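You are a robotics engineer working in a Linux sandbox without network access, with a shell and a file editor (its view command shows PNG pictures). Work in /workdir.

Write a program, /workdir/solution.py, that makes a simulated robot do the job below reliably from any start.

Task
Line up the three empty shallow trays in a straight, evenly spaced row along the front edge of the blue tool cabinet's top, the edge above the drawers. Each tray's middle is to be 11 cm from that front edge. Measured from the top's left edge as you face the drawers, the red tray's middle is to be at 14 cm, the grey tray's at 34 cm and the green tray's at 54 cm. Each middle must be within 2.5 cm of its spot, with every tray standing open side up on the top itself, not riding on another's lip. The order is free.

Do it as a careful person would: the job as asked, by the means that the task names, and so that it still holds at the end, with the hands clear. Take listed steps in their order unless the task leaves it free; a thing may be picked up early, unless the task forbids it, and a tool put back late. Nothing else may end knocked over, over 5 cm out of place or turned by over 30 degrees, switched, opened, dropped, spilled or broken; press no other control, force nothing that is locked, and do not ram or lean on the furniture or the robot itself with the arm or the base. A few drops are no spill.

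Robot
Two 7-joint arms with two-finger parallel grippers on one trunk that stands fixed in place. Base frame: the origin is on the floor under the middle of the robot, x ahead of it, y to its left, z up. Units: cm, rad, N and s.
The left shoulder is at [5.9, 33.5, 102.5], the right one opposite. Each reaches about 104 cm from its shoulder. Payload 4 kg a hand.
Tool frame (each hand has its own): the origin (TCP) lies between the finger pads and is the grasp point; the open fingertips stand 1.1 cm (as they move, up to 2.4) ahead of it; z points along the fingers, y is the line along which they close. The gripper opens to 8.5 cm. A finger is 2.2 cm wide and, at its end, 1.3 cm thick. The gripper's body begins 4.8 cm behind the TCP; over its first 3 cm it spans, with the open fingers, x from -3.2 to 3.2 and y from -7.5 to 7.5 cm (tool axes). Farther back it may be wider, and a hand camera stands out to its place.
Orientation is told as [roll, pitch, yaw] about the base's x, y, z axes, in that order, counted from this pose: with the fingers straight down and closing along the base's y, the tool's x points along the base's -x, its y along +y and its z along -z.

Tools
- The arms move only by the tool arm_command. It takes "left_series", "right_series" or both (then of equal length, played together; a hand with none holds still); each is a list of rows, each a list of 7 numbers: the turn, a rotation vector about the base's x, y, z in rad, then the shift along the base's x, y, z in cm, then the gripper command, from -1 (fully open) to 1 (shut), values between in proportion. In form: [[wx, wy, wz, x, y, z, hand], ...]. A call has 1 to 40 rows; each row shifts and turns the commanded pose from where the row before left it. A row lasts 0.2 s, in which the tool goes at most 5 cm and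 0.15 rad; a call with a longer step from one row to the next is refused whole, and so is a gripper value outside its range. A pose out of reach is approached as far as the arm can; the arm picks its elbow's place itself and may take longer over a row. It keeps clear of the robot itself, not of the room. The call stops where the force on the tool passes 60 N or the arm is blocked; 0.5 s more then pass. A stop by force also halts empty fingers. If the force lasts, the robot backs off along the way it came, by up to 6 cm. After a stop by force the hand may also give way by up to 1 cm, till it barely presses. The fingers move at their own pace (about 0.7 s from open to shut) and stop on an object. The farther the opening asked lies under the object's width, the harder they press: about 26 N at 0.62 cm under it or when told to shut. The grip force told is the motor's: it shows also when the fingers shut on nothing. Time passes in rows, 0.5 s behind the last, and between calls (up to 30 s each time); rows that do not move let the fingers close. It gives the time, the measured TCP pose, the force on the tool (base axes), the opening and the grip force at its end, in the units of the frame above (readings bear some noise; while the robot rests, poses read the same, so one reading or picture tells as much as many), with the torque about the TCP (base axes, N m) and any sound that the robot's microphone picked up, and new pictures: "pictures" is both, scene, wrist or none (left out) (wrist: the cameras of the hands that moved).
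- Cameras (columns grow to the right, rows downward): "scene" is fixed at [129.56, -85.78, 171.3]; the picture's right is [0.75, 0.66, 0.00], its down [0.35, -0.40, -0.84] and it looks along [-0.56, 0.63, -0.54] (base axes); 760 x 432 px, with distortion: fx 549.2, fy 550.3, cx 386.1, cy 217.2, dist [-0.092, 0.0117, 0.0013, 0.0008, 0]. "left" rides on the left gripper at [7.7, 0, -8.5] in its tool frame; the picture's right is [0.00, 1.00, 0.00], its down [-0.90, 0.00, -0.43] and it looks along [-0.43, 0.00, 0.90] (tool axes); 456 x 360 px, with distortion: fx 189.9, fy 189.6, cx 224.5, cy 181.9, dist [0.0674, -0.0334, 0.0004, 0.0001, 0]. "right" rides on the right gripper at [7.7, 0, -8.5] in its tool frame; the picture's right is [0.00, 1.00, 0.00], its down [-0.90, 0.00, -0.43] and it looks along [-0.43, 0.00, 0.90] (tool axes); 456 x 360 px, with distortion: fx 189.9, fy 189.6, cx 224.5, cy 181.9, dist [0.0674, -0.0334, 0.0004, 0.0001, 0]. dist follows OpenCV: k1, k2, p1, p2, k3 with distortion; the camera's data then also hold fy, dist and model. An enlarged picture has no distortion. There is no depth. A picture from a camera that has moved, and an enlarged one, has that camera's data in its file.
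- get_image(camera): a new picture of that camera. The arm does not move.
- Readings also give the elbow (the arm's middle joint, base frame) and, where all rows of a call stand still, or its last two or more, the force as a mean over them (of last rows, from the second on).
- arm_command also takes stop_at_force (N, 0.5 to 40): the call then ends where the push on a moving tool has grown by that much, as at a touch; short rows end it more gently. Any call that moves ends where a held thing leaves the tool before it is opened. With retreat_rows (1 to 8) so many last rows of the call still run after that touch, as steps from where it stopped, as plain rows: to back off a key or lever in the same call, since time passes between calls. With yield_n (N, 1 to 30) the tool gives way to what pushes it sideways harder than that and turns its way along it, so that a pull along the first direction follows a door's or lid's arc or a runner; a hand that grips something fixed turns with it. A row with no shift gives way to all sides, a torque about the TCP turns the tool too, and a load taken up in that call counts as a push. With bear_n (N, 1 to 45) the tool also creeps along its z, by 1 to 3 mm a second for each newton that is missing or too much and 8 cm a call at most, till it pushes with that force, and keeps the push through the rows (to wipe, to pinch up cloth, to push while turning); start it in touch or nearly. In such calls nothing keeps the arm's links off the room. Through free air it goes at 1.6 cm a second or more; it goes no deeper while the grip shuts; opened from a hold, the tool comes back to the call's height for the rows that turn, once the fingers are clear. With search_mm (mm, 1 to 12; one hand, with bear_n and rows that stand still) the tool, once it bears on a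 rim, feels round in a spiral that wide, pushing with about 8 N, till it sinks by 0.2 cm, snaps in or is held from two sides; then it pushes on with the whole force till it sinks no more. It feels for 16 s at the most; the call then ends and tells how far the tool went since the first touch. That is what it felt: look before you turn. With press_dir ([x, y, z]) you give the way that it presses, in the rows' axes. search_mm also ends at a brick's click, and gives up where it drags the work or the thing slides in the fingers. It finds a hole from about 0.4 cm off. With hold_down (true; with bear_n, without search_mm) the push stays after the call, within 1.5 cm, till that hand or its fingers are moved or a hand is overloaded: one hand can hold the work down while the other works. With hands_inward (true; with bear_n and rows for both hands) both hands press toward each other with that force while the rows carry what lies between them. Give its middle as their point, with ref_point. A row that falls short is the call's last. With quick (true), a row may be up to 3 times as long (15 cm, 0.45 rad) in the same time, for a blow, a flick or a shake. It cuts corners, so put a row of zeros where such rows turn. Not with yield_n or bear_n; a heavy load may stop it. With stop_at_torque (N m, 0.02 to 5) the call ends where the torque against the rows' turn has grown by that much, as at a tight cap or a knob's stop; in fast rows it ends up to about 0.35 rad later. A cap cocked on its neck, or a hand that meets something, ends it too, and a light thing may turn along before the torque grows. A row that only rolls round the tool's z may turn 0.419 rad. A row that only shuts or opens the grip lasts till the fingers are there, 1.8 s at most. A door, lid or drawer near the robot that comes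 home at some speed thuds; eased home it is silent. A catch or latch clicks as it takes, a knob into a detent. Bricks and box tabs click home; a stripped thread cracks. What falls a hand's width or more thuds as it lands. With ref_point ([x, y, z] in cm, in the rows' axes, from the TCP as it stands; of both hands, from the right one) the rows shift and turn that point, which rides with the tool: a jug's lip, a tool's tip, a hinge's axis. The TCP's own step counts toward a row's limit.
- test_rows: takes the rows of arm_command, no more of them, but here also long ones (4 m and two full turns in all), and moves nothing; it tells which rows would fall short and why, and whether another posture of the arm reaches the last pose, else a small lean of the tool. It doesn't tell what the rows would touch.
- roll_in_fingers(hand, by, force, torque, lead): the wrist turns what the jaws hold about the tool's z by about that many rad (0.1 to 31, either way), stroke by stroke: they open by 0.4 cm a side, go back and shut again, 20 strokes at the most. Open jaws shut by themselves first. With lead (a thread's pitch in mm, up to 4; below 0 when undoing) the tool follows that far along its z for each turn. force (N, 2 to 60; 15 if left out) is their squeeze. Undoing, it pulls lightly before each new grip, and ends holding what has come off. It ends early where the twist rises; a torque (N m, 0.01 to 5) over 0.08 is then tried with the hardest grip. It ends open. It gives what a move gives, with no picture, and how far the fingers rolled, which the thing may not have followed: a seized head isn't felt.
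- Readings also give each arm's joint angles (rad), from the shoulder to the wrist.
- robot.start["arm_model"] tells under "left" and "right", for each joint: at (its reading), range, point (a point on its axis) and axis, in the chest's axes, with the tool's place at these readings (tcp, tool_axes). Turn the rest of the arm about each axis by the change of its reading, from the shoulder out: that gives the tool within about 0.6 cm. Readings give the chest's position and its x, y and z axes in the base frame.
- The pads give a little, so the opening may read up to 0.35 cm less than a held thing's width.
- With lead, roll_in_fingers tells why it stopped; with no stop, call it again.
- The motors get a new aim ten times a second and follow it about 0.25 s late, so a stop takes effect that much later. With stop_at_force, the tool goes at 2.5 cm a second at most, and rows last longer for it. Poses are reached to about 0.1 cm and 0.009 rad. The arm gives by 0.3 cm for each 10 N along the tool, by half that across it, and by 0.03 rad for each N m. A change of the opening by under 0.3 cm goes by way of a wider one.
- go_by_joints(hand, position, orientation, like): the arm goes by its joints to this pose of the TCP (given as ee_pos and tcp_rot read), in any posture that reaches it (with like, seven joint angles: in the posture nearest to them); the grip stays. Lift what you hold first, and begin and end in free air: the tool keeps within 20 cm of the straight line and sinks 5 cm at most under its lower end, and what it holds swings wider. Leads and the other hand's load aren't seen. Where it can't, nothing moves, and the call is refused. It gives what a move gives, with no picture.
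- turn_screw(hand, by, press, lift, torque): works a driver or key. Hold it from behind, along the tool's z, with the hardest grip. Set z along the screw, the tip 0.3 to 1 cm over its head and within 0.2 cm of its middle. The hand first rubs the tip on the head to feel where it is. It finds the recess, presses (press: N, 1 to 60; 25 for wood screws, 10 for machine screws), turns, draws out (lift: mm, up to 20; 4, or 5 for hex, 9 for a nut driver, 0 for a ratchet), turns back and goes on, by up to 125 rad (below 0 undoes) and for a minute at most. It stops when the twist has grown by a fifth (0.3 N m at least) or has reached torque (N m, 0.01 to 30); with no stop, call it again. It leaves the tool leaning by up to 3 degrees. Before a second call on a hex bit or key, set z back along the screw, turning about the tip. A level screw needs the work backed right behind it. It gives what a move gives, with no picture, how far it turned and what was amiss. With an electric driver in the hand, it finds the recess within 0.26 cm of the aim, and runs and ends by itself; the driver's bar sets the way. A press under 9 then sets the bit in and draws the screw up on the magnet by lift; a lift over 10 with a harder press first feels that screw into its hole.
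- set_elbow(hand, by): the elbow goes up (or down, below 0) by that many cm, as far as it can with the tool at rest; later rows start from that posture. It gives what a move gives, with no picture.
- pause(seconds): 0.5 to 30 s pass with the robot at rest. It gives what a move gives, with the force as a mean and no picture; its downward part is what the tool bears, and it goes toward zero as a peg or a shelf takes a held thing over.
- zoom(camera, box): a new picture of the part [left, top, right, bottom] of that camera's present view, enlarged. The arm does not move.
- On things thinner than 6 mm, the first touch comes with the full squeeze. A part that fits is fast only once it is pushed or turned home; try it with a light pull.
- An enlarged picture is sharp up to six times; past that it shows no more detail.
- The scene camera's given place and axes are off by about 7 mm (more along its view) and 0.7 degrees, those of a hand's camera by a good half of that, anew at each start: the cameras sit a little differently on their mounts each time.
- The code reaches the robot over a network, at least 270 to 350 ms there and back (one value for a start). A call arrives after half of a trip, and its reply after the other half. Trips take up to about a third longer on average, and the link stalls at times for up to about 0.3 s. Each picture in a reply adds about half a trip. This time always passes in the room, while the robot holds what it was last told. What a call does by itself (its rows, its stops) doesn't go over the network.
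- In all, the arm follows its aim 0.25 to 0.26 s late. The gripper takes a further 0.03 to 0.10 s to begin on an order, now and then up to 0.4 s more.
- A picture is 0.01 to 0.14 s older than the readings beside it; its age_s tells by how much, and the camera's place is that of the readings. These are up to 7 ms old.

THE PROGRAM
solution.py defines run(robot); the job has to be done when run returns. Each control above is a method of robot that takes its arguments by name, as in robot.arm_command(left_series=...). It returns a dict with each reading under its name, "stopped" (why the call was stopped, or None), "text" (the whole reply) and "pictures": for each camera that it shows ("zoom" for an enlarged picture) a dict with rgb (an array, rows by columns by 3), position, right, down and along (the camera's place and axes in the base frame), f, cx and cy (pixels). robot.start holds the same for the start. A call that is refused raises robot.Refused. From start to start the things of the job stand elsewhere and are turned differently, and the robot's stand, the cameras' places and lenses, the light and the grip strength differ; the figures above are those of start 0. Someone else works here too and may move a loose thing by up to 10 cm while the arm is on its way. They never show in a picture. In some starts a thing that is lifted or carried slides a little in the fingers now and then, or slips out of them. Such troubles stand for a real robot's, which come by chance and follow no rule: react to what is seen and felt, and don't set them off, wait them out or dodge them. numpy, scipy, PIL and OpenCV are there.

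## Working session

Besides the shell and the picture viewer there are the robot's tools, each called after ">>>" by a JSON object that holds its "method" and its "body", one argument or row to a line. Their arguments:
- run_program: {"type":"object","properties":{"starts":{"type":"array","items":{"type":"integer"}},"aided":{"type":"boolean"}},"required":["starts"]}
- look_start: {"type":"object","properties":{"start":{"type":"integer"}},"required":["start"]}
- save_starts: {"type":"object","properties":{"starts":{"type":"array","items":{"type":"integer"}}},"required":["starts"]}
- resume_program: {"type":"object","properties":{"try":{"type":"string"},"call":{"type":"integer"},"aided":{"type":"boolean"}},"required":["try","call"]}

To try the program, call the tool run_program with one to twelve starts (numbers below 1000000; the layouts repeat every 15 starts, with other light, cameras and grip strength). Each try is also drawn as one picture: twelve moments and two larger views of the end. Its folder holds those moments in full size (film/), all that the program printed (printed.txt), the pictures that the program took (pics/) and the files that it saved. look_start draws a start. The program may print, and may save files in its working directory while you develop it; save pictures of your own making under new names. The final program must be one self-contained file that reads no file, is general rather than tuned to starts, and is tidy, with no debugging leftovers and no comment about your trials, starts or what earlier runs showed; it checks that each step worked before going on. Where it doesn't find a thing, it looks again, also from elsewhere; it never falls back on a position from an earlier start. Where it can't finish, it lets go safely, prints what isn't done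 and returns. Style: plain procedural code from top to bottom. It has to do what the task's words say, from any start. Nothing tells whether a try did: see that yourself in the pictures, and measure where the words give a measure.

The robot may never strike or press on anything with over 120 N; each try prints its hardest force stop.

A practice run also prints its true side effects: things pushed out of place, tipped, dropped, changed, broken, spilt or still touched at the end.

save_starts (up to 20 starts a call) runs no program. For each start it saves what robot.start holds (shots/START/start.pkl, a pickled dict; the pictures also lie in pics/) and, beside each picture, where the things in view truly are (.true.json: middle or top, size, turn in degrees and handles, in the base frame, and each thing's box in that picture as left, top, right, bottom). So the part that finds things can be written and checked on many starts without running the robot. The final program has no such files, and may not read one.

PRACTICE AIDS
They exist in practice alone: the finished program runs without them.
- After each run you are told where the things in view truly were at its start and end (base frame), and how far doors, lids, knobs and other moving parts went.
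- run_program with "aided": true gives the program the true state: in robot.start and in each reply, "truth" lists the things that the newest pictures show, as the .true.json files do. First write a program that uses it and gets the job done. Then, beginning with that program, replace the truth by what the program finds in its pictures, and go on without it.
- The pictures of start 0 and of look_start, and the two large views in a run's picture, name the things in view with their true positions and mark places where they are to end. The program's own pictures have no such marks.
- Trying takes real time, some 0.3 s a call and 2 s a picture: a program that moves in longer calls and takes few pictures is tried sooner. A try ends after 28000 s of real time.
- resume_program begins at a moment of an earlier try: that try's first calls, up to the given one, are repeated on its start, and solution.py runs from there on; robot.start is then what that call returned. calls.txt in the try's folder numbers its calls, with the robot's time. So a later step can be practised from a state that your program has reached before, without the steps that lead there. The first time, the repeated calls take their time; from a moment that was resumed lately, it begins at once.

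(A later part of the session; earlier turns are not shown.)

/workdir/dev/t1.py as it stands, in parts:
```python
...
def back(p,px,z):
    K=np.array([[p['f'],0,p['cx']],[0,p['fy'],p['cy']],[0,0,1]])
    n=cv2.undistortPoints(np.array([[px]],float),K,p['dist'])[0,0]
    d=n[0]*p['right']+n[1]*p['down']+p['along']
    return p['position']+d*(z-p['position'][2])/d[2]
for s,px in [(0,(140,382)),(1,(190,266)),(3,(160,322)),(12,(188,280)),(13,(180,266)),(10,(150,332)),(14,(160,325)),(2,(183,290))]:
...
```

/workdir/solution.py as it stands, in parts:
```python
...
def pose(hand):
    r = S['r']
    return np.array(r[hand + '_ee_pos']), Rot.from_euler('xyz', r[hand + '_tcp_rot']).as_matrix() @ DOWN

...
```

View /tmp/b.png

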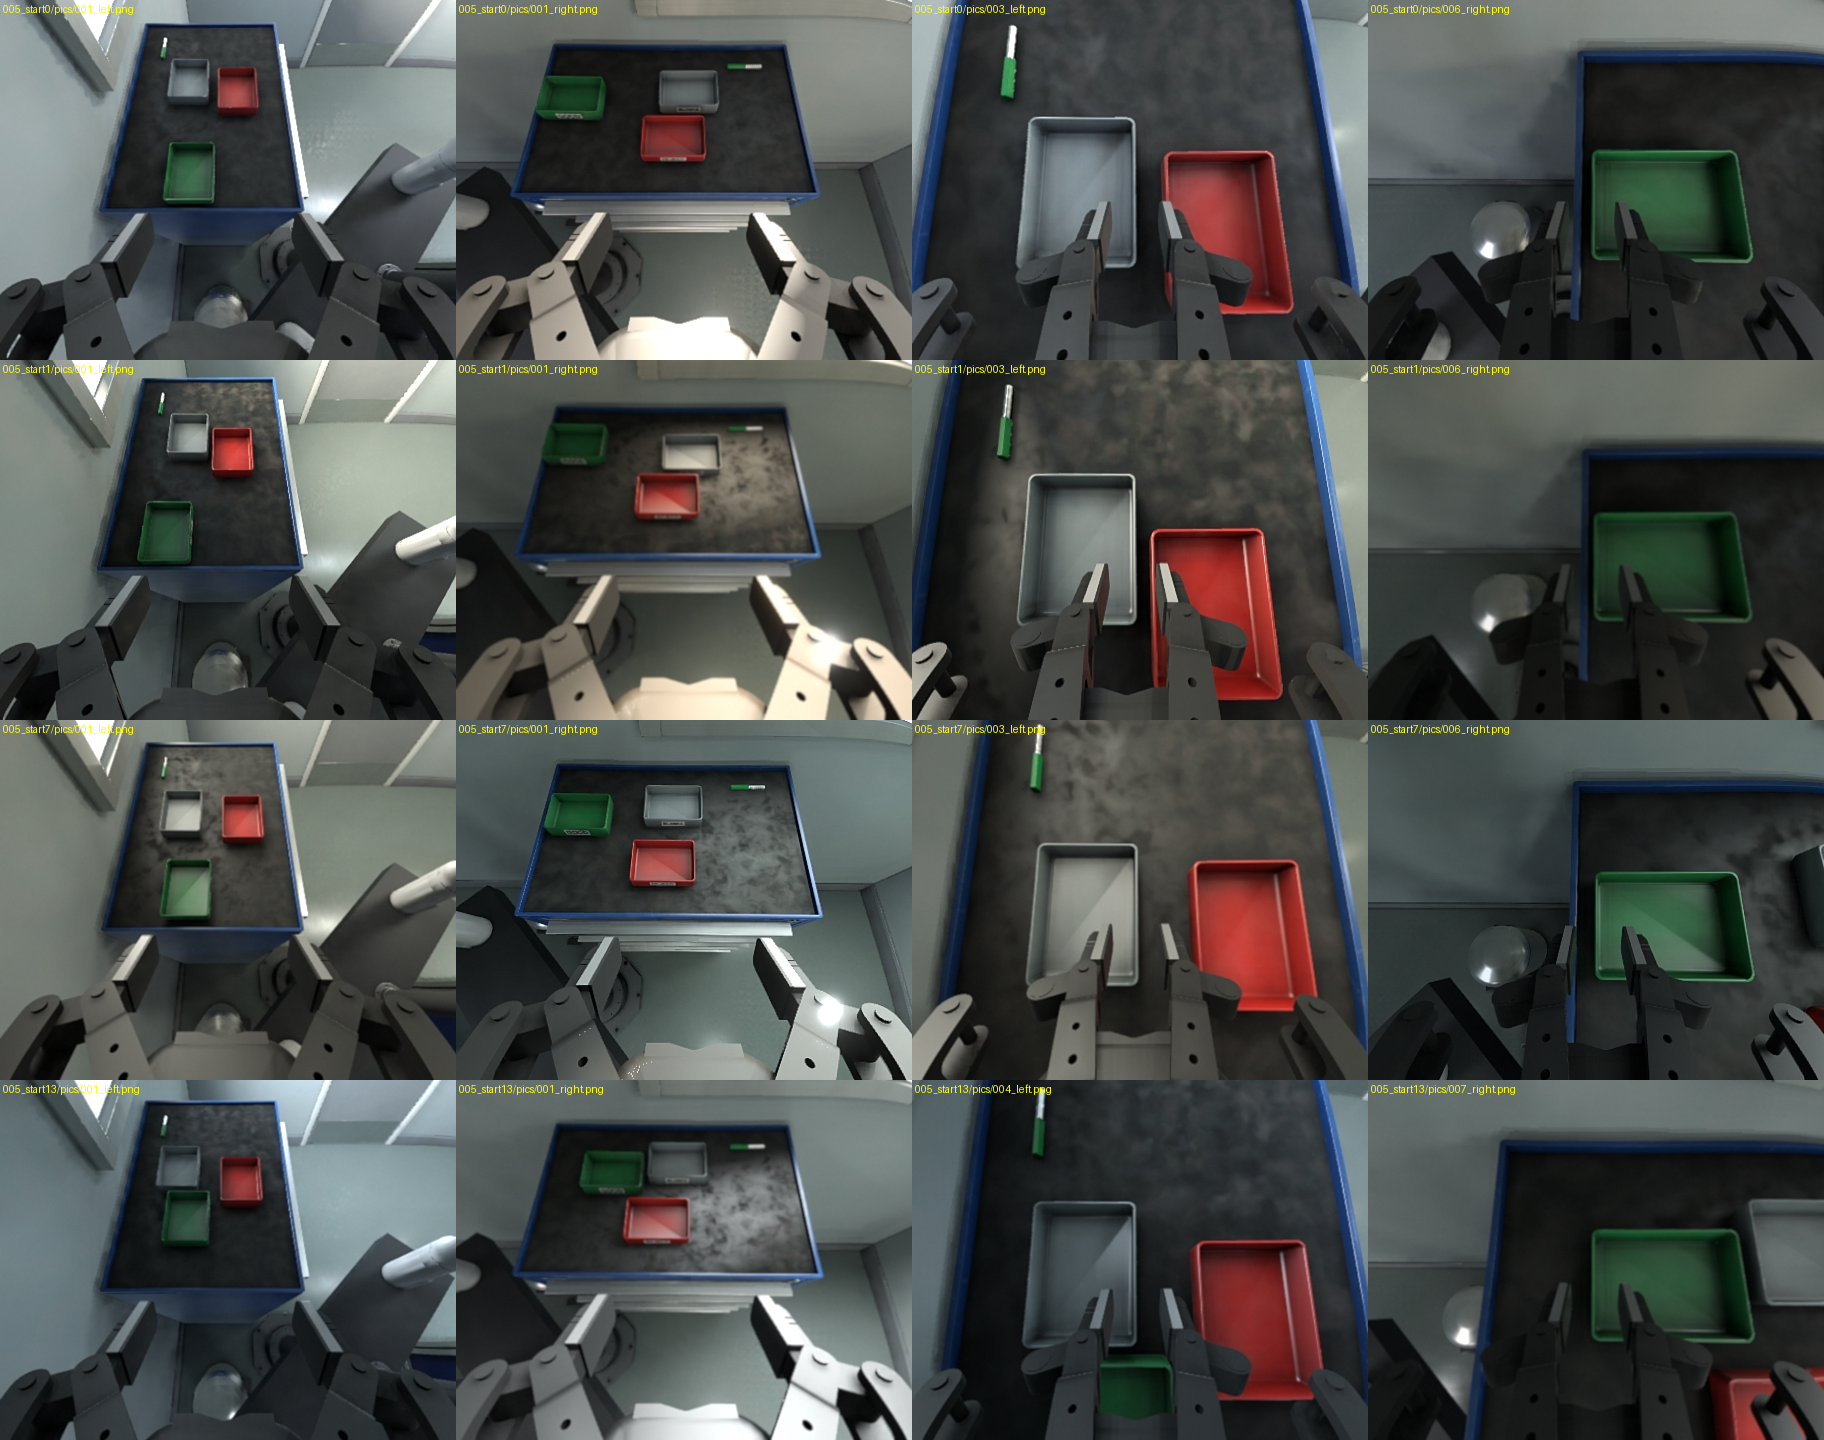

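```bash
cd /workdir; cat > dev/vis.py <<'E'
import cv2
import numpy as np
from scipy.ndimage import map_coordinates
from scipy.optimize import minimize

TOP = np.array([68.0, 46.0])
RIM_WIDTH, RIM_HEIGHT = 1.2, 1.0
MAT = TOP - 2 * RIM_WIDTH
TRAY, TRAY_HEIGHT, WALL = np.array([15.0, 11.0]), 3.2, 0.3
CELL = 0.25
NORMALS = np.array([[1, 0], [0, 1], [-1, 0], [0, -1]], float)


def wrap(angle, period=2 * np.pi):
    return (angle + period / 2) % period - period / 2


def turned(points, angle):
    points = np.asarray(points, float)
    x, y, c, s = points[..., 0], points[..., 1], np.cos(angle), np.sin(angle)
    return np.stack([c * x - s * y, s * x + c * y], -1)


def to_base(top, points, height):
    flat = turned(points, top[3]) + top[:2]
    return np.concatenate([flat, (np.zeros(flat.shape[:-1]) + top[2] + height)[..., None]], -1)


def to_top(top, points):
    return turned(np.asarray(points)[..., :2] - top[:2], -top[3])


def project(picture, points):
    rays = (points - picture["position"]) @ np.array([picture[k] for k in ("right", "down", "along")]).T
    depth = np.maximum(rays[..., 2], 1e-3)
    x, y = np.clip(rays[..., 0] / depth, -1.7, 1.7), np.clip(rays[..., 1] / depth, -1.7, 1.7)
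    k1, k2, p1, p2, k3 = picture.get("dist", np.zeros(5))
    r2 = x * x + y * y
    gain = 1 + r2 * (k1 + r2 * (k2 + r2 * k3))
    column = picture["cx"] + picture["f"] * (x * gain + 2 * p1 * x * y + p2 * (r2 + 2 * x * x))
    row = picture["cy"] + picture.get("fy", picture["f"]) * (y * gain + p1 * (r2 + 2 * y * y) + 2 * p2 * x * y)
    return column.astype(np.float32), row.astype(np.float32)


def grid(half, cell):
    nx, ny = np.round(np.asarray(half) / cell).astype(int)
    return cell * np.stack(np.meshgrid(np.arange(-nx, nx + 1), np.arange(-ny, ny + 1)), -1)


def outside(points, pose, size):
    """Signed distance of points from a rectangle at pose (x, y, yaw)."""
    over = np.abs(turned(points - pose[..., :2], -pose[..., 2])) - size / 2
    return np.linalg.norm(np.maximum(over, 0), axis=-1) + np.minimum(over.max(-1), 0)


def correlate(image, weights):
    return cv2.filter2D(image, -1, (weights / weights.sum()).astype(np.float32), borderType=cv2.BORDER_CONSTANT)


def find_top(picture):
    rgb = picture["rgb"].astype(np.float32)
    excess = rgb[..., 2] - rgb[..., 0]
    blue = np.clip((excess / (rgb.sum(-1) + 15) - 0.08) / 0.15, 0, 1)
    area = grid((75, 75), 1.0) + [70, 0]
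    planes = [(z, cv2.remap(blue, *project(picture, to_base(np.zeros(4), area, z + RIM_HEIGHT)), cv2.INTER_LINEAR))
              for z in np.arange(76.0, 113.0, 2.0)]
    best = (-1, None)
    for yaw in np.radians(np.arange(0, 180, 2.5)):
        distance = outside(grid((42, 42), 1.0), np.array([0, 0, yaw]), MAT)
        rim, mat = np.exp(-(distance - RIM_WIDTH / 2) ** 2), np.exp(-(distance + 2.5) ** 2)
        weights = (rim / rim.sum() - mat / mat.sum()).astype(np.float32)
        for z, plane in planes:
            _, score, _, (i, j) = cv2.minMaxLoc(cv2.filter2D(plane, -1, weights, borderType=cv2.BORDER_CONSTANT))
            if score > best[0]:
                best = (score, np.array([*area[j, i], z, yaw]))
    top = best[1]
    if to_top(top, np.zeros(2))[1] > 0:
        top[3] -= np.pi
    normals = np.repeat(NORMALS, 30, axis=0)
    edge = (normals + np.tile(np.linspace(-0.93, 0.93, 30), 4)[:, None] * normals[:, ::-1]) * MAT / 2

    def step(image, top, reach):
        hidden = ((to_top(top, picture["position"]) - edge) * normals).sum(-1) > 0
        sides = [to_base(top, edge + sign * reach * normals, RIM_HEIGHT * hidden) for sign in (1, -1)]
        outer, inner = [map_coordinates(image, project(picture, side)[::-1], order=1, mode="nearest") for side in sides]
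        return outer - inner

    for reach in (1.0, 0.5, 0.25):
        simplex = top + np.vstack([np.zeros(4), reach * np.diag([1, 1, 2, 0.03])])
        top = minimize(lambda t: -np.tanh(step(excess, t, reach) / 40).mean(), top, method="Nelder-Mead",
                       options={"initial_simplex": simplex, "xatol": 0.005}).x
    seen = (step(excess, top, 0.7) > 5).reshape(4, -1).mean(1)
    top[3] = wrap(top[3])
    return top, best[0], seen
E
cat > dev/t2.py <<'E'
import sys,glob,pickle,json,time; sys.path.insert(0,'dev')
from vis import *
np.set_printoptions(precision=2,suppress=True,linewidth=200)
def err(top,t): return np.array([*turned(top[:2]-t['top'][:2],-top[3]),top[2]-96,np.degrees(top[3])-t['yaw']])
E={}
tops={}
for f in sorted(glob.glob('runs/005_*/log.pkl')):
    L=pickle.load(open(f,'rb')); r=L[1][1]
    t=[t for t in L[0][1]['truth'] if 'top' in t][0]
    o=f.split('/')[1]
    for c in ('scene','left','right'):
        t0=time.time();top,sc,seen=find_top(r['pictures'][c]); E.setdefault(c,[]).append(err(top,t)); tops[f,c]=top
        o+=f' | {err(top,t)} {sc:.2f} {seen.min():.2f}'
    print(o)
print(time.time()-t0)
for c in E: print(c,np.mean(E[c],0),np.std(E[c],0))
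pickle.dump(tops,open('dev/tops.pkl','wb'))
E
python3 dev/t2.py
```

```text
005_start0 | [ 0.19 -0.    0.17  0.22] 0.66 0.73 | [-0.63  0.21  0.54  0.28] 0.53 1.00 | [ 0.06 -0.38  0.75 -0.08] 0.61 0.73
005_start1 | [ 0.18  0.27  0.47 -0.44] 0.63 0.73 | [-0.55  0.42  0.88  0.36] 0.65 1.00 | [ 0.2  -0.4   0.25 -0.03] 0.52 0.70
005_start10 | [0.99 0.24 3.61 0.24] 0.69 1.00 | [-0.6   0.47  0.38  0.28] 0.56 1.00 | [-15.6  -28.83 -19.95 -90.14] 0.61 0.00
005_start12 | [ 1.32  0.36  1.07 -0.26] 0.69 1.00 | [-0.56 -0.35  1.25 -0.25] 0.65 1.00 | [ 0.12 -1.02  1.11  0.14] 0.72 1.00
005_start13 | [ 1.27 -1.56 -0.12  0.66] 0.70 1.00 | [-0.81 -0.27  0.56  0.18] 0.61 1.00 | [-16.49 -28.68 -19.99 -90.4 ] 0.62 0.00
005_start14 | [-0.83 -1.33  0.28  0.54] 0.67 1.00 | [-0.39 -0.01  0.53 -0.05] 0.55 1.00 | [ 0.02 -0.78  0.85 -0.12] 0.73 1.00
005_start2 | [ 0.05 -0.21  1.6  -0.05] 0.67 1.00 | [ 0.55 -1.12 -0.25  0.28] 0.65 1.00 | [ 0.55 -0.37  1.17  0.04] 0.73 1.00
005_start3 | [ 1.09  0.8   0.08 -0.29] 0.68 1.00 | [-0.47 -0.04  0.59  0.59] 0.52 1.00 | [-0.28 -0.32  0.39 -0.11] 0.64 1.00
005_start4 | [ 0.2  -1.15  1.52 -0.22] 0.83 1.00 | [ 0.1  -0.19 -0.28 -0.21] 0.66 1.00 | [ 0.97 -0.14  0.78 -0.  ] 0.76 1.00
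005_start6 | [-0.29 -1.15  2.53  0.64] 0.61 1.00 | [-0.04 -0.52  0.96 -0.27] 0.55 1.00 | [-15.85 -28.72 -20.   -89.48] 0.59 0.00
005_start7 | [ 0.09  0.94  1.9  -0.11] 0.62 0.77 | [-0.48  0.04 -0.11  0.07] 0.43 1.00 | [ 0.81 -0.68  0.56 -0.49] 0.61 1.00
005_start8 | [ 1.67 -1.26  0.71 -0.9 ] 0.76 0.80 | [ 0.28 -0.18 -0.51 -0.05] 0.57 1.00 | [ 0.24 -0.39  1.42  0.34] 0.70 1.00
13.12416672706604
scene [ 0.49 -0.34  1.15  0.  ] [0.72 0.86 1.08 0.45]
left [-0.3  -0.13  0.38  0.1 ] [0.4  0.41 0.53 0.26]
right [ -3.77  -7.56  -4.39 -22.53] [ 7.06 12.23  9.01 38.96]
```

```bash
cd /workdir; python3 - <<'E'
s=open('dev/vis.py').read()
i=s.index('def correlate')
s=s[:i]+'''
def spun(image, yaw):
    """The square image as seen in axes that are turned by yaw about its middle."""
    middle = (len(image) - 1) / 2
    return cv2.warpAffine(image, cv2.getRotationMatrix2D((middle, middle), np.degrees(yaw), 1), image.shape[:2])


def box_mean(image, size, shift=(0, 0)):
    """For each cell, the mean over a box of that size whose middle is shifted from the cell (all in cells)."""
    mean = cv2.blur(image, tuple(int(n) // 2 * 2 + 1 for n in size), borderType=cv2.BORDER_CONSTANT)
    return cv2.warpAffine(mean, np.array([[1, 0, -shift[0]], [0, 1, -shift[1]]], float), image.shape[:2])


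def side_means(images, size, length):
    """For each cell, the means along the four sides of a rectangle centred there; an image for each axis."""
    return np.array([box_mean(images[k % 2], np.abs(normal[::-1]) * length, normal * size / 2)
                     for k, normal in enumerate(NORMALS)])


def coarse(picture):
    rgb = picture["rgb"].astype(np.float32)
    excess = rgb[..., 2] - rgb[..., 0]
    blue = np.clip((excess / (rgb.sum(-1) + 15) - 0.08) / 0.15, 0, 1)
    centre, cells = np.array([65.0, 0.0]), grid((75, 75), 1.0)
    best = (-1, None)
    for z in np.arange(76.0, 113.0, 2.0):
        plane = cv2.remap(blue, *project(picture, to_base([*centre, z, 0], cells, RIM_HEIGHT)), cv2.INTER_LINEAR)
        plane = cv2.dilate(plane, np.ones((2, 2)))
        for yaw in np.radians(np.arange(0, 180, 2.5)):
            images = [spun(plane, yaw)] * 2
            sides = side_means(images, MAT + RIM_WIDTH, MAT - 8) - side_means(images, MAT - 5, MAT - 8)
            _, score, _, (i, j) = cv2.minMaxLoc(sides.min(0) + sides.mean(0))
            if score > best[0]:
                best = (score, np.array([*(centre + turned(cells[j, i], yaw)), z, yaw]))
    top = best[1]
    if to_top(top, np.zeros(2))[1] > 0:
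        top[3] -= np.pi
    return top, best[0]

def fine(picture, top, far=0.0, near=RIM_HEIGHT, grow=0.0):
    rgb = picture["rgb"].astype(np.float32)
    excess = rgb[..., 2] - rgb[..., 0]
    normals = np.repeat(NORMALS, 30, axis=0)
    edge = (normals + np.tile(np.linspace(-0.93, 0.93, 30), 4)[:, None] * normals[:, ::-1]) * (MAT / 2 + grow)

    def step(image, top, reach):
        hidden = ((to_top(top, picture["position"]) - edge) * normals).sum(-1) > 0
        sides = [to_base(top, edge + sign * reach * normals, np.where(hidden, near, far)) for sign in (1, -1)]
        outer, inner = [map_coordinates(image, project(picture, side)[::-1], order=1, mode="nearest") for side in sides]
        return outer - inner

    for reach in (1.0, 0.5, 0.25):
        simplex = top + np.vstack([np.zeros(4), reach * np.diag([1, 1, 2, 0.03])])
        top = minimize(lambda t: -np.tanh(step(excess, t, reach) / 40).mean(), top, method="Nelder-Mead",
                       options={"initial_simplex": simplex, "xatol": 0.005}).x
    seen = (step(excess, top, 0.7) > 5).reshape(4, -1).mean(1)
    top[3] = wrap(top[3])
    return top, seen
'''
open('dev/vis.py','w').write(s)
E
cat > dev/t2.py <<'E'
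import sys,glob,pickle,json,time,os; sys.path.insert(0,'dev')
from vis import *
np.set_printoptions(precision=2,suppress=True,linewidth=200)
def err(top,t): return np.array([*turned(top[:2]-t['top'][:2],-top[3]),top[2]-96,np.degrees(top[3])-t['yaw']])
D=[]
for f in sorted(glob.glob('runs/005_*/log.pkl')):
    L=pickle.load(open(f,'rb')); r=L[1][1]
    t=[t for t in L[0][1]['truth'] if 'top' in t][0]
    for c in ('left','right'): D.append((f,c,r['pictures'][c],t))
for s in range(35):
    t=[t for t in json.load(open(f'shots/{s}/pics/000_scene.true.json'))['things'] if 'top' in t][0]
    D.append((s,'scene',pickle.load(open(f'shots/{s}/start.pkl','rb'))['pictures']['scene'],t))
t0=time.time()
C=[coarse(d[2]) for d in D]; print((time.time()-t0)/len(D))
pickle.dump((D,C),open('/tmp/coarse.pkl','wb'))
for c in ('left','right','scene'):
    print(c,'scores',np.sort([k[1] for d,k in zip(D,C) if d[1]==c])[:6],'maxerr',np.abs([err(k[0],d[3]) for d,k in zip(D,C) if d[1]==c]).max(0))
for far,near,grow in ((0,1,0),(0.5,1,0),(1,1,0),(0.6,1.2,0),(0,1,0.2)):
    F=[fine(d[2],k[0],far,near,grow) for d,k in zip(D,C)]
    for c in ('left','right','scene'):
        e=np.array([err(k[0],d[3]) for d,k in zip(D,F) if d[1]==c])
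        print(far,near,grow,c,e.mean(0),e.std(0),np.abs(e).max(0),min(k[1].min() for d,k in zip(D,F) if d[1]==c))
E
python3 dev/t2.py
```

```text
3.5303641092979303
left scores [1.01 1.32 1.32 1.33 1.35 1.48] maxerr [1.92 1.62 2.   0.  ]
right scores [0.81 1.02 1.05 1.23 1.25 1.39] maxerr [0.97 1.37 2.   2.5 ]
scene scores [0.94 1.43 1.48 1.49 1.49 1.51] maxerr [2.97 2.6  2.   0.  ]
0 1 0 left [-0.3  -0.13  0.38  0.1 ] [0.4  0.41 0.53 0.26] [0.81 1.12 1.25 0.59] 1.0
0 1 0 right [ 0.28 -0.55  0.86 -0.03] [0.33 0.26 0.32 0.27] [0.97 1.02 1.42 0.5 ] 0.7
0 1 0 scene [ 0.89 -0.41  1.07  0.03] [0.77 0.86 0.82 0.5 ] [2.78 1.77 3.63 0.92] 0.23333333333333334
0.5 1 0 left [-0.17 -0.13 -0.14  0.09] [0.4  0.41 0.53 0.25] [0.69 1.12 1.02 0.58] 1.0
0.5 1 0 right [ 0.27 -0.42  0.32 -0.04] [0.34 0.26 0.33 0.27] [0.98 0.9  0.89 0.52] 0.7
0.5 1 0 scene [ 0.59 -0.34  0.42  0.03] [0.79 0.84 0.83 0.5 ] [2.49 1.77 2.89 0.95] 0.13333333333333333
1 1 0 left [-0.1  -0.02 -0.41  0.08] [0.5  0.65 1.04 0.25] [1.13 1.75 2.54 0.54] 0.0
1 1 0 right [ 0.24 -0.29 -0.23 -0.06] [0.35 0.26 0.31 0.27] [0.99 0.69 0.84 0.53] 0.7
1 1 0 scene [ 0.29 -0.27 -0.22  0.04] [0.83 0.83 0.83 0.49] [2.17 1.78 2.18 0.98] 0.1
0.6 1.2 0 left [-0.19 -0.13 -0.24  0.1 ] [0.4  0.41 0.53 0.25] [0.7  1.12 1.11 0.58] 1.0
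0.6 1.2 0 right [ 0.27 -0.45  0.23 -0.04] [0.33 0.26 0.33 0.28] [0.97 0.92 0.8  0.53] 0.7
0.6 1.2 0 scene [ 0.65 -0.35  0.35  0.03] [0.78 0.84 0.83 0.5 ] [2.54 1.77 2.86 0.94] 0.13333333333333333
0 1 0.2 left [ 0.   -0.09  0.01  0.1 ] [0.4  0.41 0.53 0.26] [0.86 1.09 0.9  0.59] 1.0
0 1 0.2 right [ 0.25 -0.3   0.58 -0.03] [0.34 0.26 0.33 0.27] [0.96 0.76 1.14 0.52] 0.7
0 1 0.2 scene [ 0.38 -0.25  0.44  0.02] [0.77 0.85 0.84 0.49] [2.32 1.81 2.92 0.94] 0.23333333333333334
```

```bash
cd /workdir; cat >> dev/vis.py <<'E'


def rim_plane(picture, top):
    """Edges and colours of the picture, laid out on the plane of the trays' rims."""
    column, row = project(picture, to_base(top, grid((42, 42), CELL), TRAY_HEIGHT))
    rgb = cv2.GaussianBlur(picture["rgb"].astype(np.float32), (0, 0), 0.6)
    rgb = cv2.remap(rgb, column, row, cv2.INTER_LINEAR, borderMode=cv2.BORDER_REPLICATE)
    shown = (column > 0) & (row > 0) & (column < picture["rgb"].shape[1] - 1) & (row < picture["rgb"].shape[0] - 1)
    logs = np.log(rgb + 12)
    slope = cv2.Sobel(logs, -1, 1, 0) + 1j * cv2.Sobel(logs, -1, 0, 1)
    edges = (slope ** 2).mean(-1)
    edges = edges / (np.abs(edges) + K ** 2)
    on_mat = outside(grid((42, 42), CELL), np.zeros(3), MAT - 6) < 0
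    logs -= np.median(logs[on_mat & shown], axis=0)
    red = np.clip((logs[..., 0] - logs[..., 1]) / 0.4, 0, 1)
    green = np.clip((logs[..., 1] - np.maximum(logs[..., 0], logs[..., 2])) / 0.25, 0, 1)
    grey = np.clip(logs.min(-1) / 0.5, 0, 1) * (1 - np.maximum(red, green))
    return (np.stack([edges.real, edges.imag, red, grey, green], -1) * shown[..., None]).astype(np.float32)

K=0.6
def find_trays(views):
    planes = np.mean([rim_plane(picture, top) for picture, top in views], axis=0)
    planes = cv2.GaussianBlur(planes, (0, 0), 0.7)
    cells = grid((42, 42), CELL)
    best = {name: (-9, None) for name in ('red', 'grey', 'green')}
    for yaw in np.radians(np.arange(-90, 90, 2)):
        across = spun(planes[..., 0] * np.float32(np.cos(2 * yaw)) + planes[..., 1] * np.float32(np.sin(2 * yaw)), yaw)
        sides = side_means([across, -across], (TRAY - WALL / 2) / CELL, (TRAY - 2) / CELL)
        outline = (sides.mean(0) + sides.min(0)) / 2
        colours = box_mean(spun(planes[..., 2:].copy(), yaw), (TRAY - 1) / CELL)
        fits = np.all(np.abs(turned(cells, yaw)) < TOP / 2 - 5, axis=-1)
        for k, name in enumerate(best):
            _, score, _, (i, j) = cv2.minMaxLoc(outline * colours[..., k] * fits)
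            if score > best[name][0]:
                best[name] = (score, np.array([*turned(cells[j, i], yaw), yaw]), outline[j, i], colours[j, i, k])
    return best
E
cat > dev/t3.py <<'E'
import sys,glob,pickle,json,time,os; sys.path.insert(0,'dev')
import vis
from vis import *
np.set_printoptions(precision=2,suppress=True,linewidth=200)
N={'red':'reject tray','grey':'blanks tray','green':'finished parts tray'}
if not os.path.exists('/tmp/sets.pkl'):
    sets=[]
    for f in sorted(glob.glob('runs/005_*/log.pkl')):
        L=pickle.load(open(f,'rb')); r=L[1][1]
        T={t['name']:t for t in L[0][1]['truth']}; t=T['tool cabinet top']
        tt=np.array([*t['top'],np.radians(t['yaw'])])
        V={c:(r['pictures'][c],fine(r['pictures'][c],coarse(r['pictures'][c])[0],0.6)[0]) for c in ('left','right','scene')}
        top=(V['left'][1]+V['right'][1])/2
        tr={n:np.array([*to_top(tt,T[N[n]]['centre']),np.radians(T[N[n]]['yaw'])-tt[3]]) for n in N}
        trc={n:np.array([*to_top(top,T[N[n]]['centre']),np.radians(T[N[n]]['yaw'])-top[3]]) for n in N}
        for k in (('left','right','scene'),('left','scene'),('right','scene'),('left',),('right',),('scene',)):
            sets.append((f,'+'.join(k),[V[c] for c in k],tr))
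        for tag,r in L:
            if tag.startswith('hover'):
                n=[n for n in N if N[n] in tag][0]
                sets.append((f,'close',[(list(r['pictures'].values())[0],top)],{n:trc[n]}))
    pickle.dump(sets,open('/tmp/sets.pkl','wb'))
sets=pickle.load(open('/tmp/sets.pkl','rb'))
R={}
t0=time.time()
for f,k,views,tr in sets:
    b=find_trays(views)
    for n in tr:
        e=b[n][1]-tr[n]; e[2]=np.degrees(wrap(e[2],np.pi))
        R.setdefault((k,n),[]).append([*e,b[n][0],b[n][2],b[n][3]])
print((time.time()-t0)/len(sets))
for k,v in R.items():
    v=np.array(v); print(k,'mean',v[:,:3].mean(0),'max',np.abs(v[:,:3]).max(0),'minscore',v[:,3:].min(0),'med',np.median(v[:,3:],0))
E
python3 dev/t3.py
```

```text
1.268050201733907
('left+right+scene', 'red') mean [-0.29  0.13  0.  ] max [0.48 0.43 0.  ] minscore [0.61 0.61 1.  ] med [0.7 0.7 1. ]
('left+right+scene', 'grey') mean [-0.29  0.17  0.17] max [0.55 0.61 2.  ] minscore [0.33 0.43 0.65] med [0.45 0.59 0.82]
('left+right+scene', 'green') mean [-0.34  0.22 -0.33] max [0.87 0.46 2.  ] minscore [0.51 0.52 0.86] med [0.55 0.6  0.97]
('left+scene', 'red') mean [-0.12  0.09  0.  ] max [0.48 0.43 0.  ] minscore [0.6 0.6 1. ] med [0.69 0.69 1.  ]
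('left+scene', 'grey') mean [-0.11  0.08  0.  ] max [0.55 0.36 2.  ] minscore [0.39 0.48 0.7 ] med [0.46 0.57 0.82]
('left+scene', 'green') mean [-0.22  0.04  0.17] max [0.46 0.4  2.  ] minscore [0.47 0.49 0.79] med [0.56 0.62 0.94]
('right+scene', 'red') mean [-0.44  0.15 -0.17] max [0.7 0.4 2. ] minscore [0.6  0.6  0.99] med [0.7 0.7 1. ]
('right+scene', 'grey') mean [-0.49  0.23  0.  ] max [0.85 0.7  0.  ] minscore [0.32 0.42 0.64] med [0.48 0.58 0.85]
('right+scene', 'green') mean [-0.35  0.28 -0.17] max [0.87 0.62 2.  ] minscore [0.54 0.55 0.98] med [0.58 0.58 0.99]
('left', 'red') mean [ 0.01  0.02 -0.17] max [0.22 0.44 2.  ] minscore [0.69 0.69 0.99] med [0.72 0.72 1.  ]
('left', 'grey') mean [0.12 0.1  0.67] max [0.55 0.38 2.  ] minscore [0.33 0.47 0.63] med [0.44 0.61 0.72]
('left', 'green') mean [ 0.   -0.09 -0.33] max [0.38 0.25 2.  ] minscore [0.45 0.56 0.61] med [0.57 0.71 0.9 ]
('right', 'red') mean [-0.45  0.21  0.  ] max [0.7  0.38 0.  ] minscore [0.58 0.58 0.99] med [0.7 0.7 1. ]
('right', 'grey') mean [-0.5   0.19  0.17] max [0.71 2.13 2.  ] minscore [0.21 0.33 0.48] med [0.42 0.54 0.78]
('right', 'green') mean [-0.38  0.46  0.  ] max [0.63 0.77 0.  ] minscore [0.45 0.46 0.97] med [0.58 0.59 0.99]
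('scene', 'red') mean [-0.45  0.19  0.  ] max [0.86 0.68 0.  ] minscore [0.6 0.6 1. ] med [0.68 0.68 1.  ]
('scene', 'grey') mean [-0.44  0.17 -0.17] max [0.85 0.7  2.  ] minscore [0.37 0.39 0.77] med [0.54 0.61 0.9 ]
('scene', 'green') mean [-0.39  0.15 -0.17] max [0.87 0.62 2.  ] minscore [0.46 0.46 0.97] med [0.59 0.59 0.99]
('close', 'red') mean [ 0.13 -0.18  1.03] max [0.59 0.98 5.92] minscore [0.32 0.36 0.83] med [0.38 0.44 0.88]
('close', 'grey') mean [-0.2  -0.06  0.44] max [1.95 1.17 4.06] minscore [0.17 0.32 0.3 ] med [0.26 0.5  0.61]
('close', 'green') mean [-0.03  0.15 -0.14] max [0.47 0.46 1.95] minscore [0.46 0.53 0.8 ] med [0.52 0.61 0.86]
```

```bash
cd /workdir; cat > dev/t4.py <<'E'
import sys,pickle; sys.path.insert(0,'dev')
import vis
from vis import *
np.set_printoptions(precision=2,suppress=True,linewidth=200)
sets=[s for s in pickle.load(open('/tmp/sets.pkl','rb')) if s[1]=='close']
out=[]
for f,k,views,tr in sets:
    b=find_trays(views); n=list(tr)[0]
    e=b[n][1]-tr[n]; e[2]=np.degrees(wrap(e[2],np.pi))
    out.append((np.hypot(*e[:2])+abs(e[2])/6,f,n,e,views,b[n][1]))
out.sort(key=lambda o:-o[0])
rows=[]
for _,f,n,e,views,p in out[:4]:
    print(f,n,e)
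    pic,top=views[0]; im=pic['rgb'].copy()
    c=p[:2]+turned(np.array([[1,1],[1,-1],[-1,-1],[-1,1]])*TRAY/2,p[2])
    cv2.polylines(im,[np.int32(np.stack(project(pic,to_base(top,c,3.2)),-1))],True,(255,255,0),1)
    pl=rim_plane(pic,top)[...,0]; pl=cv2.resize(np.uint8(128+127*pl)[68:268,68:268],(456,360))
    rows.append(np.vstack([im,np.dstack([pl]*3)]))
cv2.imwrite('/tmp/a.png',np.hstack(rows)[...,::-1])
E
python3 dev/t4.py
```

```text
runs/005_start3/log.pkl grey [-1.95  0.01  0.24]
runs/005_start10/log.pkl grey [-1.82 -0.13  0.05]
runs/005_start14/log.pkl red [-0.41  0.22  5.92]
runs/005_start8/log.pkl red [ 0.23 -0.68  4.15]
```

View /tmp/a.png

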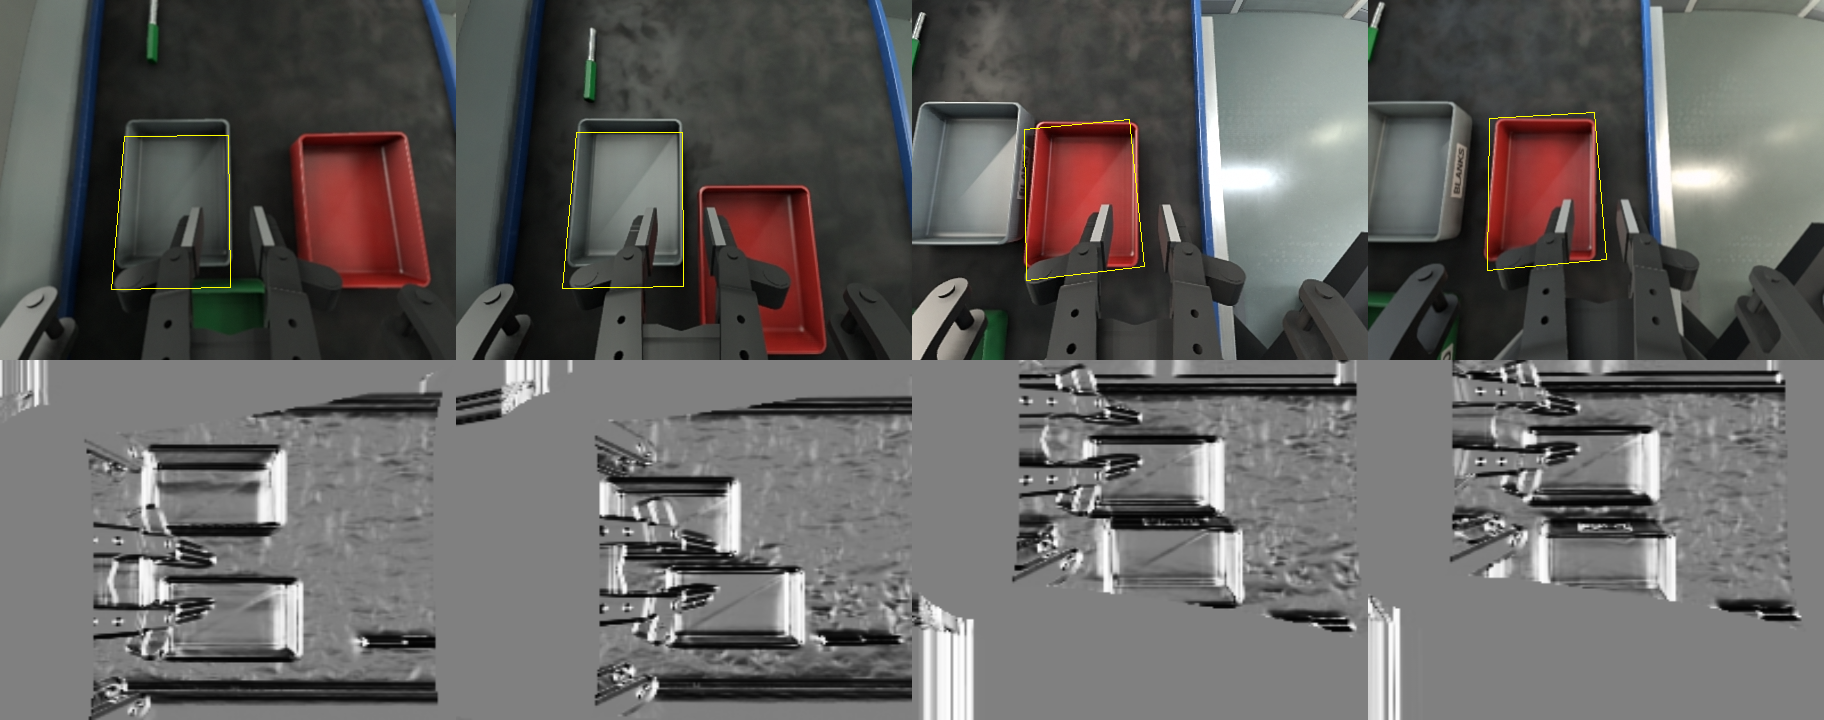

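```bash
cd /workdir; python3 - <<'E'
s=open('dev/vis.py').read()
s=s.replace("x, y = np.clip(rays[..., 0] / depth, -1.7, 1.7), np.clip(rays[..., 1] / depth, -1.7, 1.7)","x, y = np.clip(rays[..., 0] / depth, -1.5, 1.5), np.clip(rays[..., 1] / depth, -1.5, 1.5)")
s=s.replace("r2 = x * x + y * y","r2 = np.minimum(x * x + y * y, 2.5)")
s=s.replace("outline = (sides.mean(0) + sides.min(0)) / 2","outline = (1-M)*sides.mean(0) + M*sides.min(0)")
s=s.replace("K=0.6","K=0.6;M=0.5;B=0.0")
s=s.replace("cv2.minMaxLoc(outline * colours[..., k] * fits)","cv2.minMaxLoc(outline * np.minimum(colours[..., k],B) / B * fits)")
open('dev/vis.py','w').write(s)
E
cat > dev/t5.py <<'E'
import sys,pickle; sys.path.insert(0,'dev')
import vis
from vis import *
cv2.setNumThreads(1)
np.set_printoptions(precision=2,suppress=True,linewidth=200)
sets=[s for s in pickle.load(open('/tmp/sets.pkl','rb')) if s[1] in('close','right','left+right+scene')]
for K,M,B in eval(sys.argv[1]):
    vis.K,vis.M,vis.B=K,M,B
    R={}
    for f,k,views,tr in sets:
        b=find_trays(views)
        for n in tr:
            e=b[n][1]-tr[n]; e[2]=np.degrees(wrap(e[2],np.pi))
            R.setdefault((k[:6],n=='grey'),[]).append([*e,b[n][0]])
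    print(K,M,B)
    for k,v in R.items():
        v=np.array(v); print('  ',k,'max',np.abs(v[:,:3]).max(0),'score',v[:,3].min().round(2),np.median(v[:,3]).round(2))
E
python3 dev/t5.py "[(1.5,0,0.6),(1.5,0.25,0.6)]" > /tmp/o1 & python3 dev/t5.py "[(2.5,0,0.6),(2.5,0.25,0.6)]" > /tmp/o2; wait; cat /tmp/o1 /tmp/o2
```

```text
1.5 0 0.6
   ('left+r', False) max [0.61 0.68 0.  ] score 0.28 0.37
   ('left+r', True) max [ 2.85  1.39 90.  ] score 0.33 0.4
   ('right', False) max [0.7  0.71 0.  ] score 0.27 0.43
   ('right', True) max [23.87 22.88 90.  ] score 0.28 0.43
   ('close', False) max [ 1.84  3.48 89.86] score 0.39 0.56
   ('close', True) max [1.82 1.17 0.24] score 0.23 0.48
1.5 0.25 0.6
   ('left+r', False) max [0.61 0.46 0.  ] score 0.26 0.35
   ('left+r', True) max [0.6  0.61 2.  ] score 0.25 0.37
   ('right', False) max [0.7  0.71 0.  ] score 0.23 0.36
   ('right', True) max [23.87 22.88 90.  ] score 0.21 0.36
   ('close', False) max [0.59 0.98 1.84] score 0.28 0.46
   ('close', True) max [1.82 1.04 2.14] score 0.21 0.39
2.5 0 0.6
   ('left+r', False) max [0.61 0.68 0.  ] score 0.15 0.22
   ('left+r', True) max [ 2.85  1.39 90.  ] score 0.2 0.24
   ('right', False) max [0.7  0.71 0.  ] score 0.13 0.25
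   ('right', True) max [23.87 22.88 90.  ] score 0.2 0.26
   ('close', False) max [ 1.84  3.48 89.86] score 0.27 0.42
   ('close', True) max [1.82 1.17 0.24] score 0.17 0.36
2.5 0.25 0.6
   ('left+r', False) max [0.61 0.61 2.  ] score 0.14 0.2
   ('left+r', True) max [ 2.85  1.14 90.  ] score 0.15 0.22
   ('right', False) max [0.7  0.71 0.  ] score 0.11 0.21
   ('right', True) max [23.87 22.88 90.  ] score 0.15 0.22
   ('close', False) max [0.47 0.95 2.14] score 0.19 0.34
   ('close', True) max [1.82 1.17 2.14] score 0.15 0.3
```

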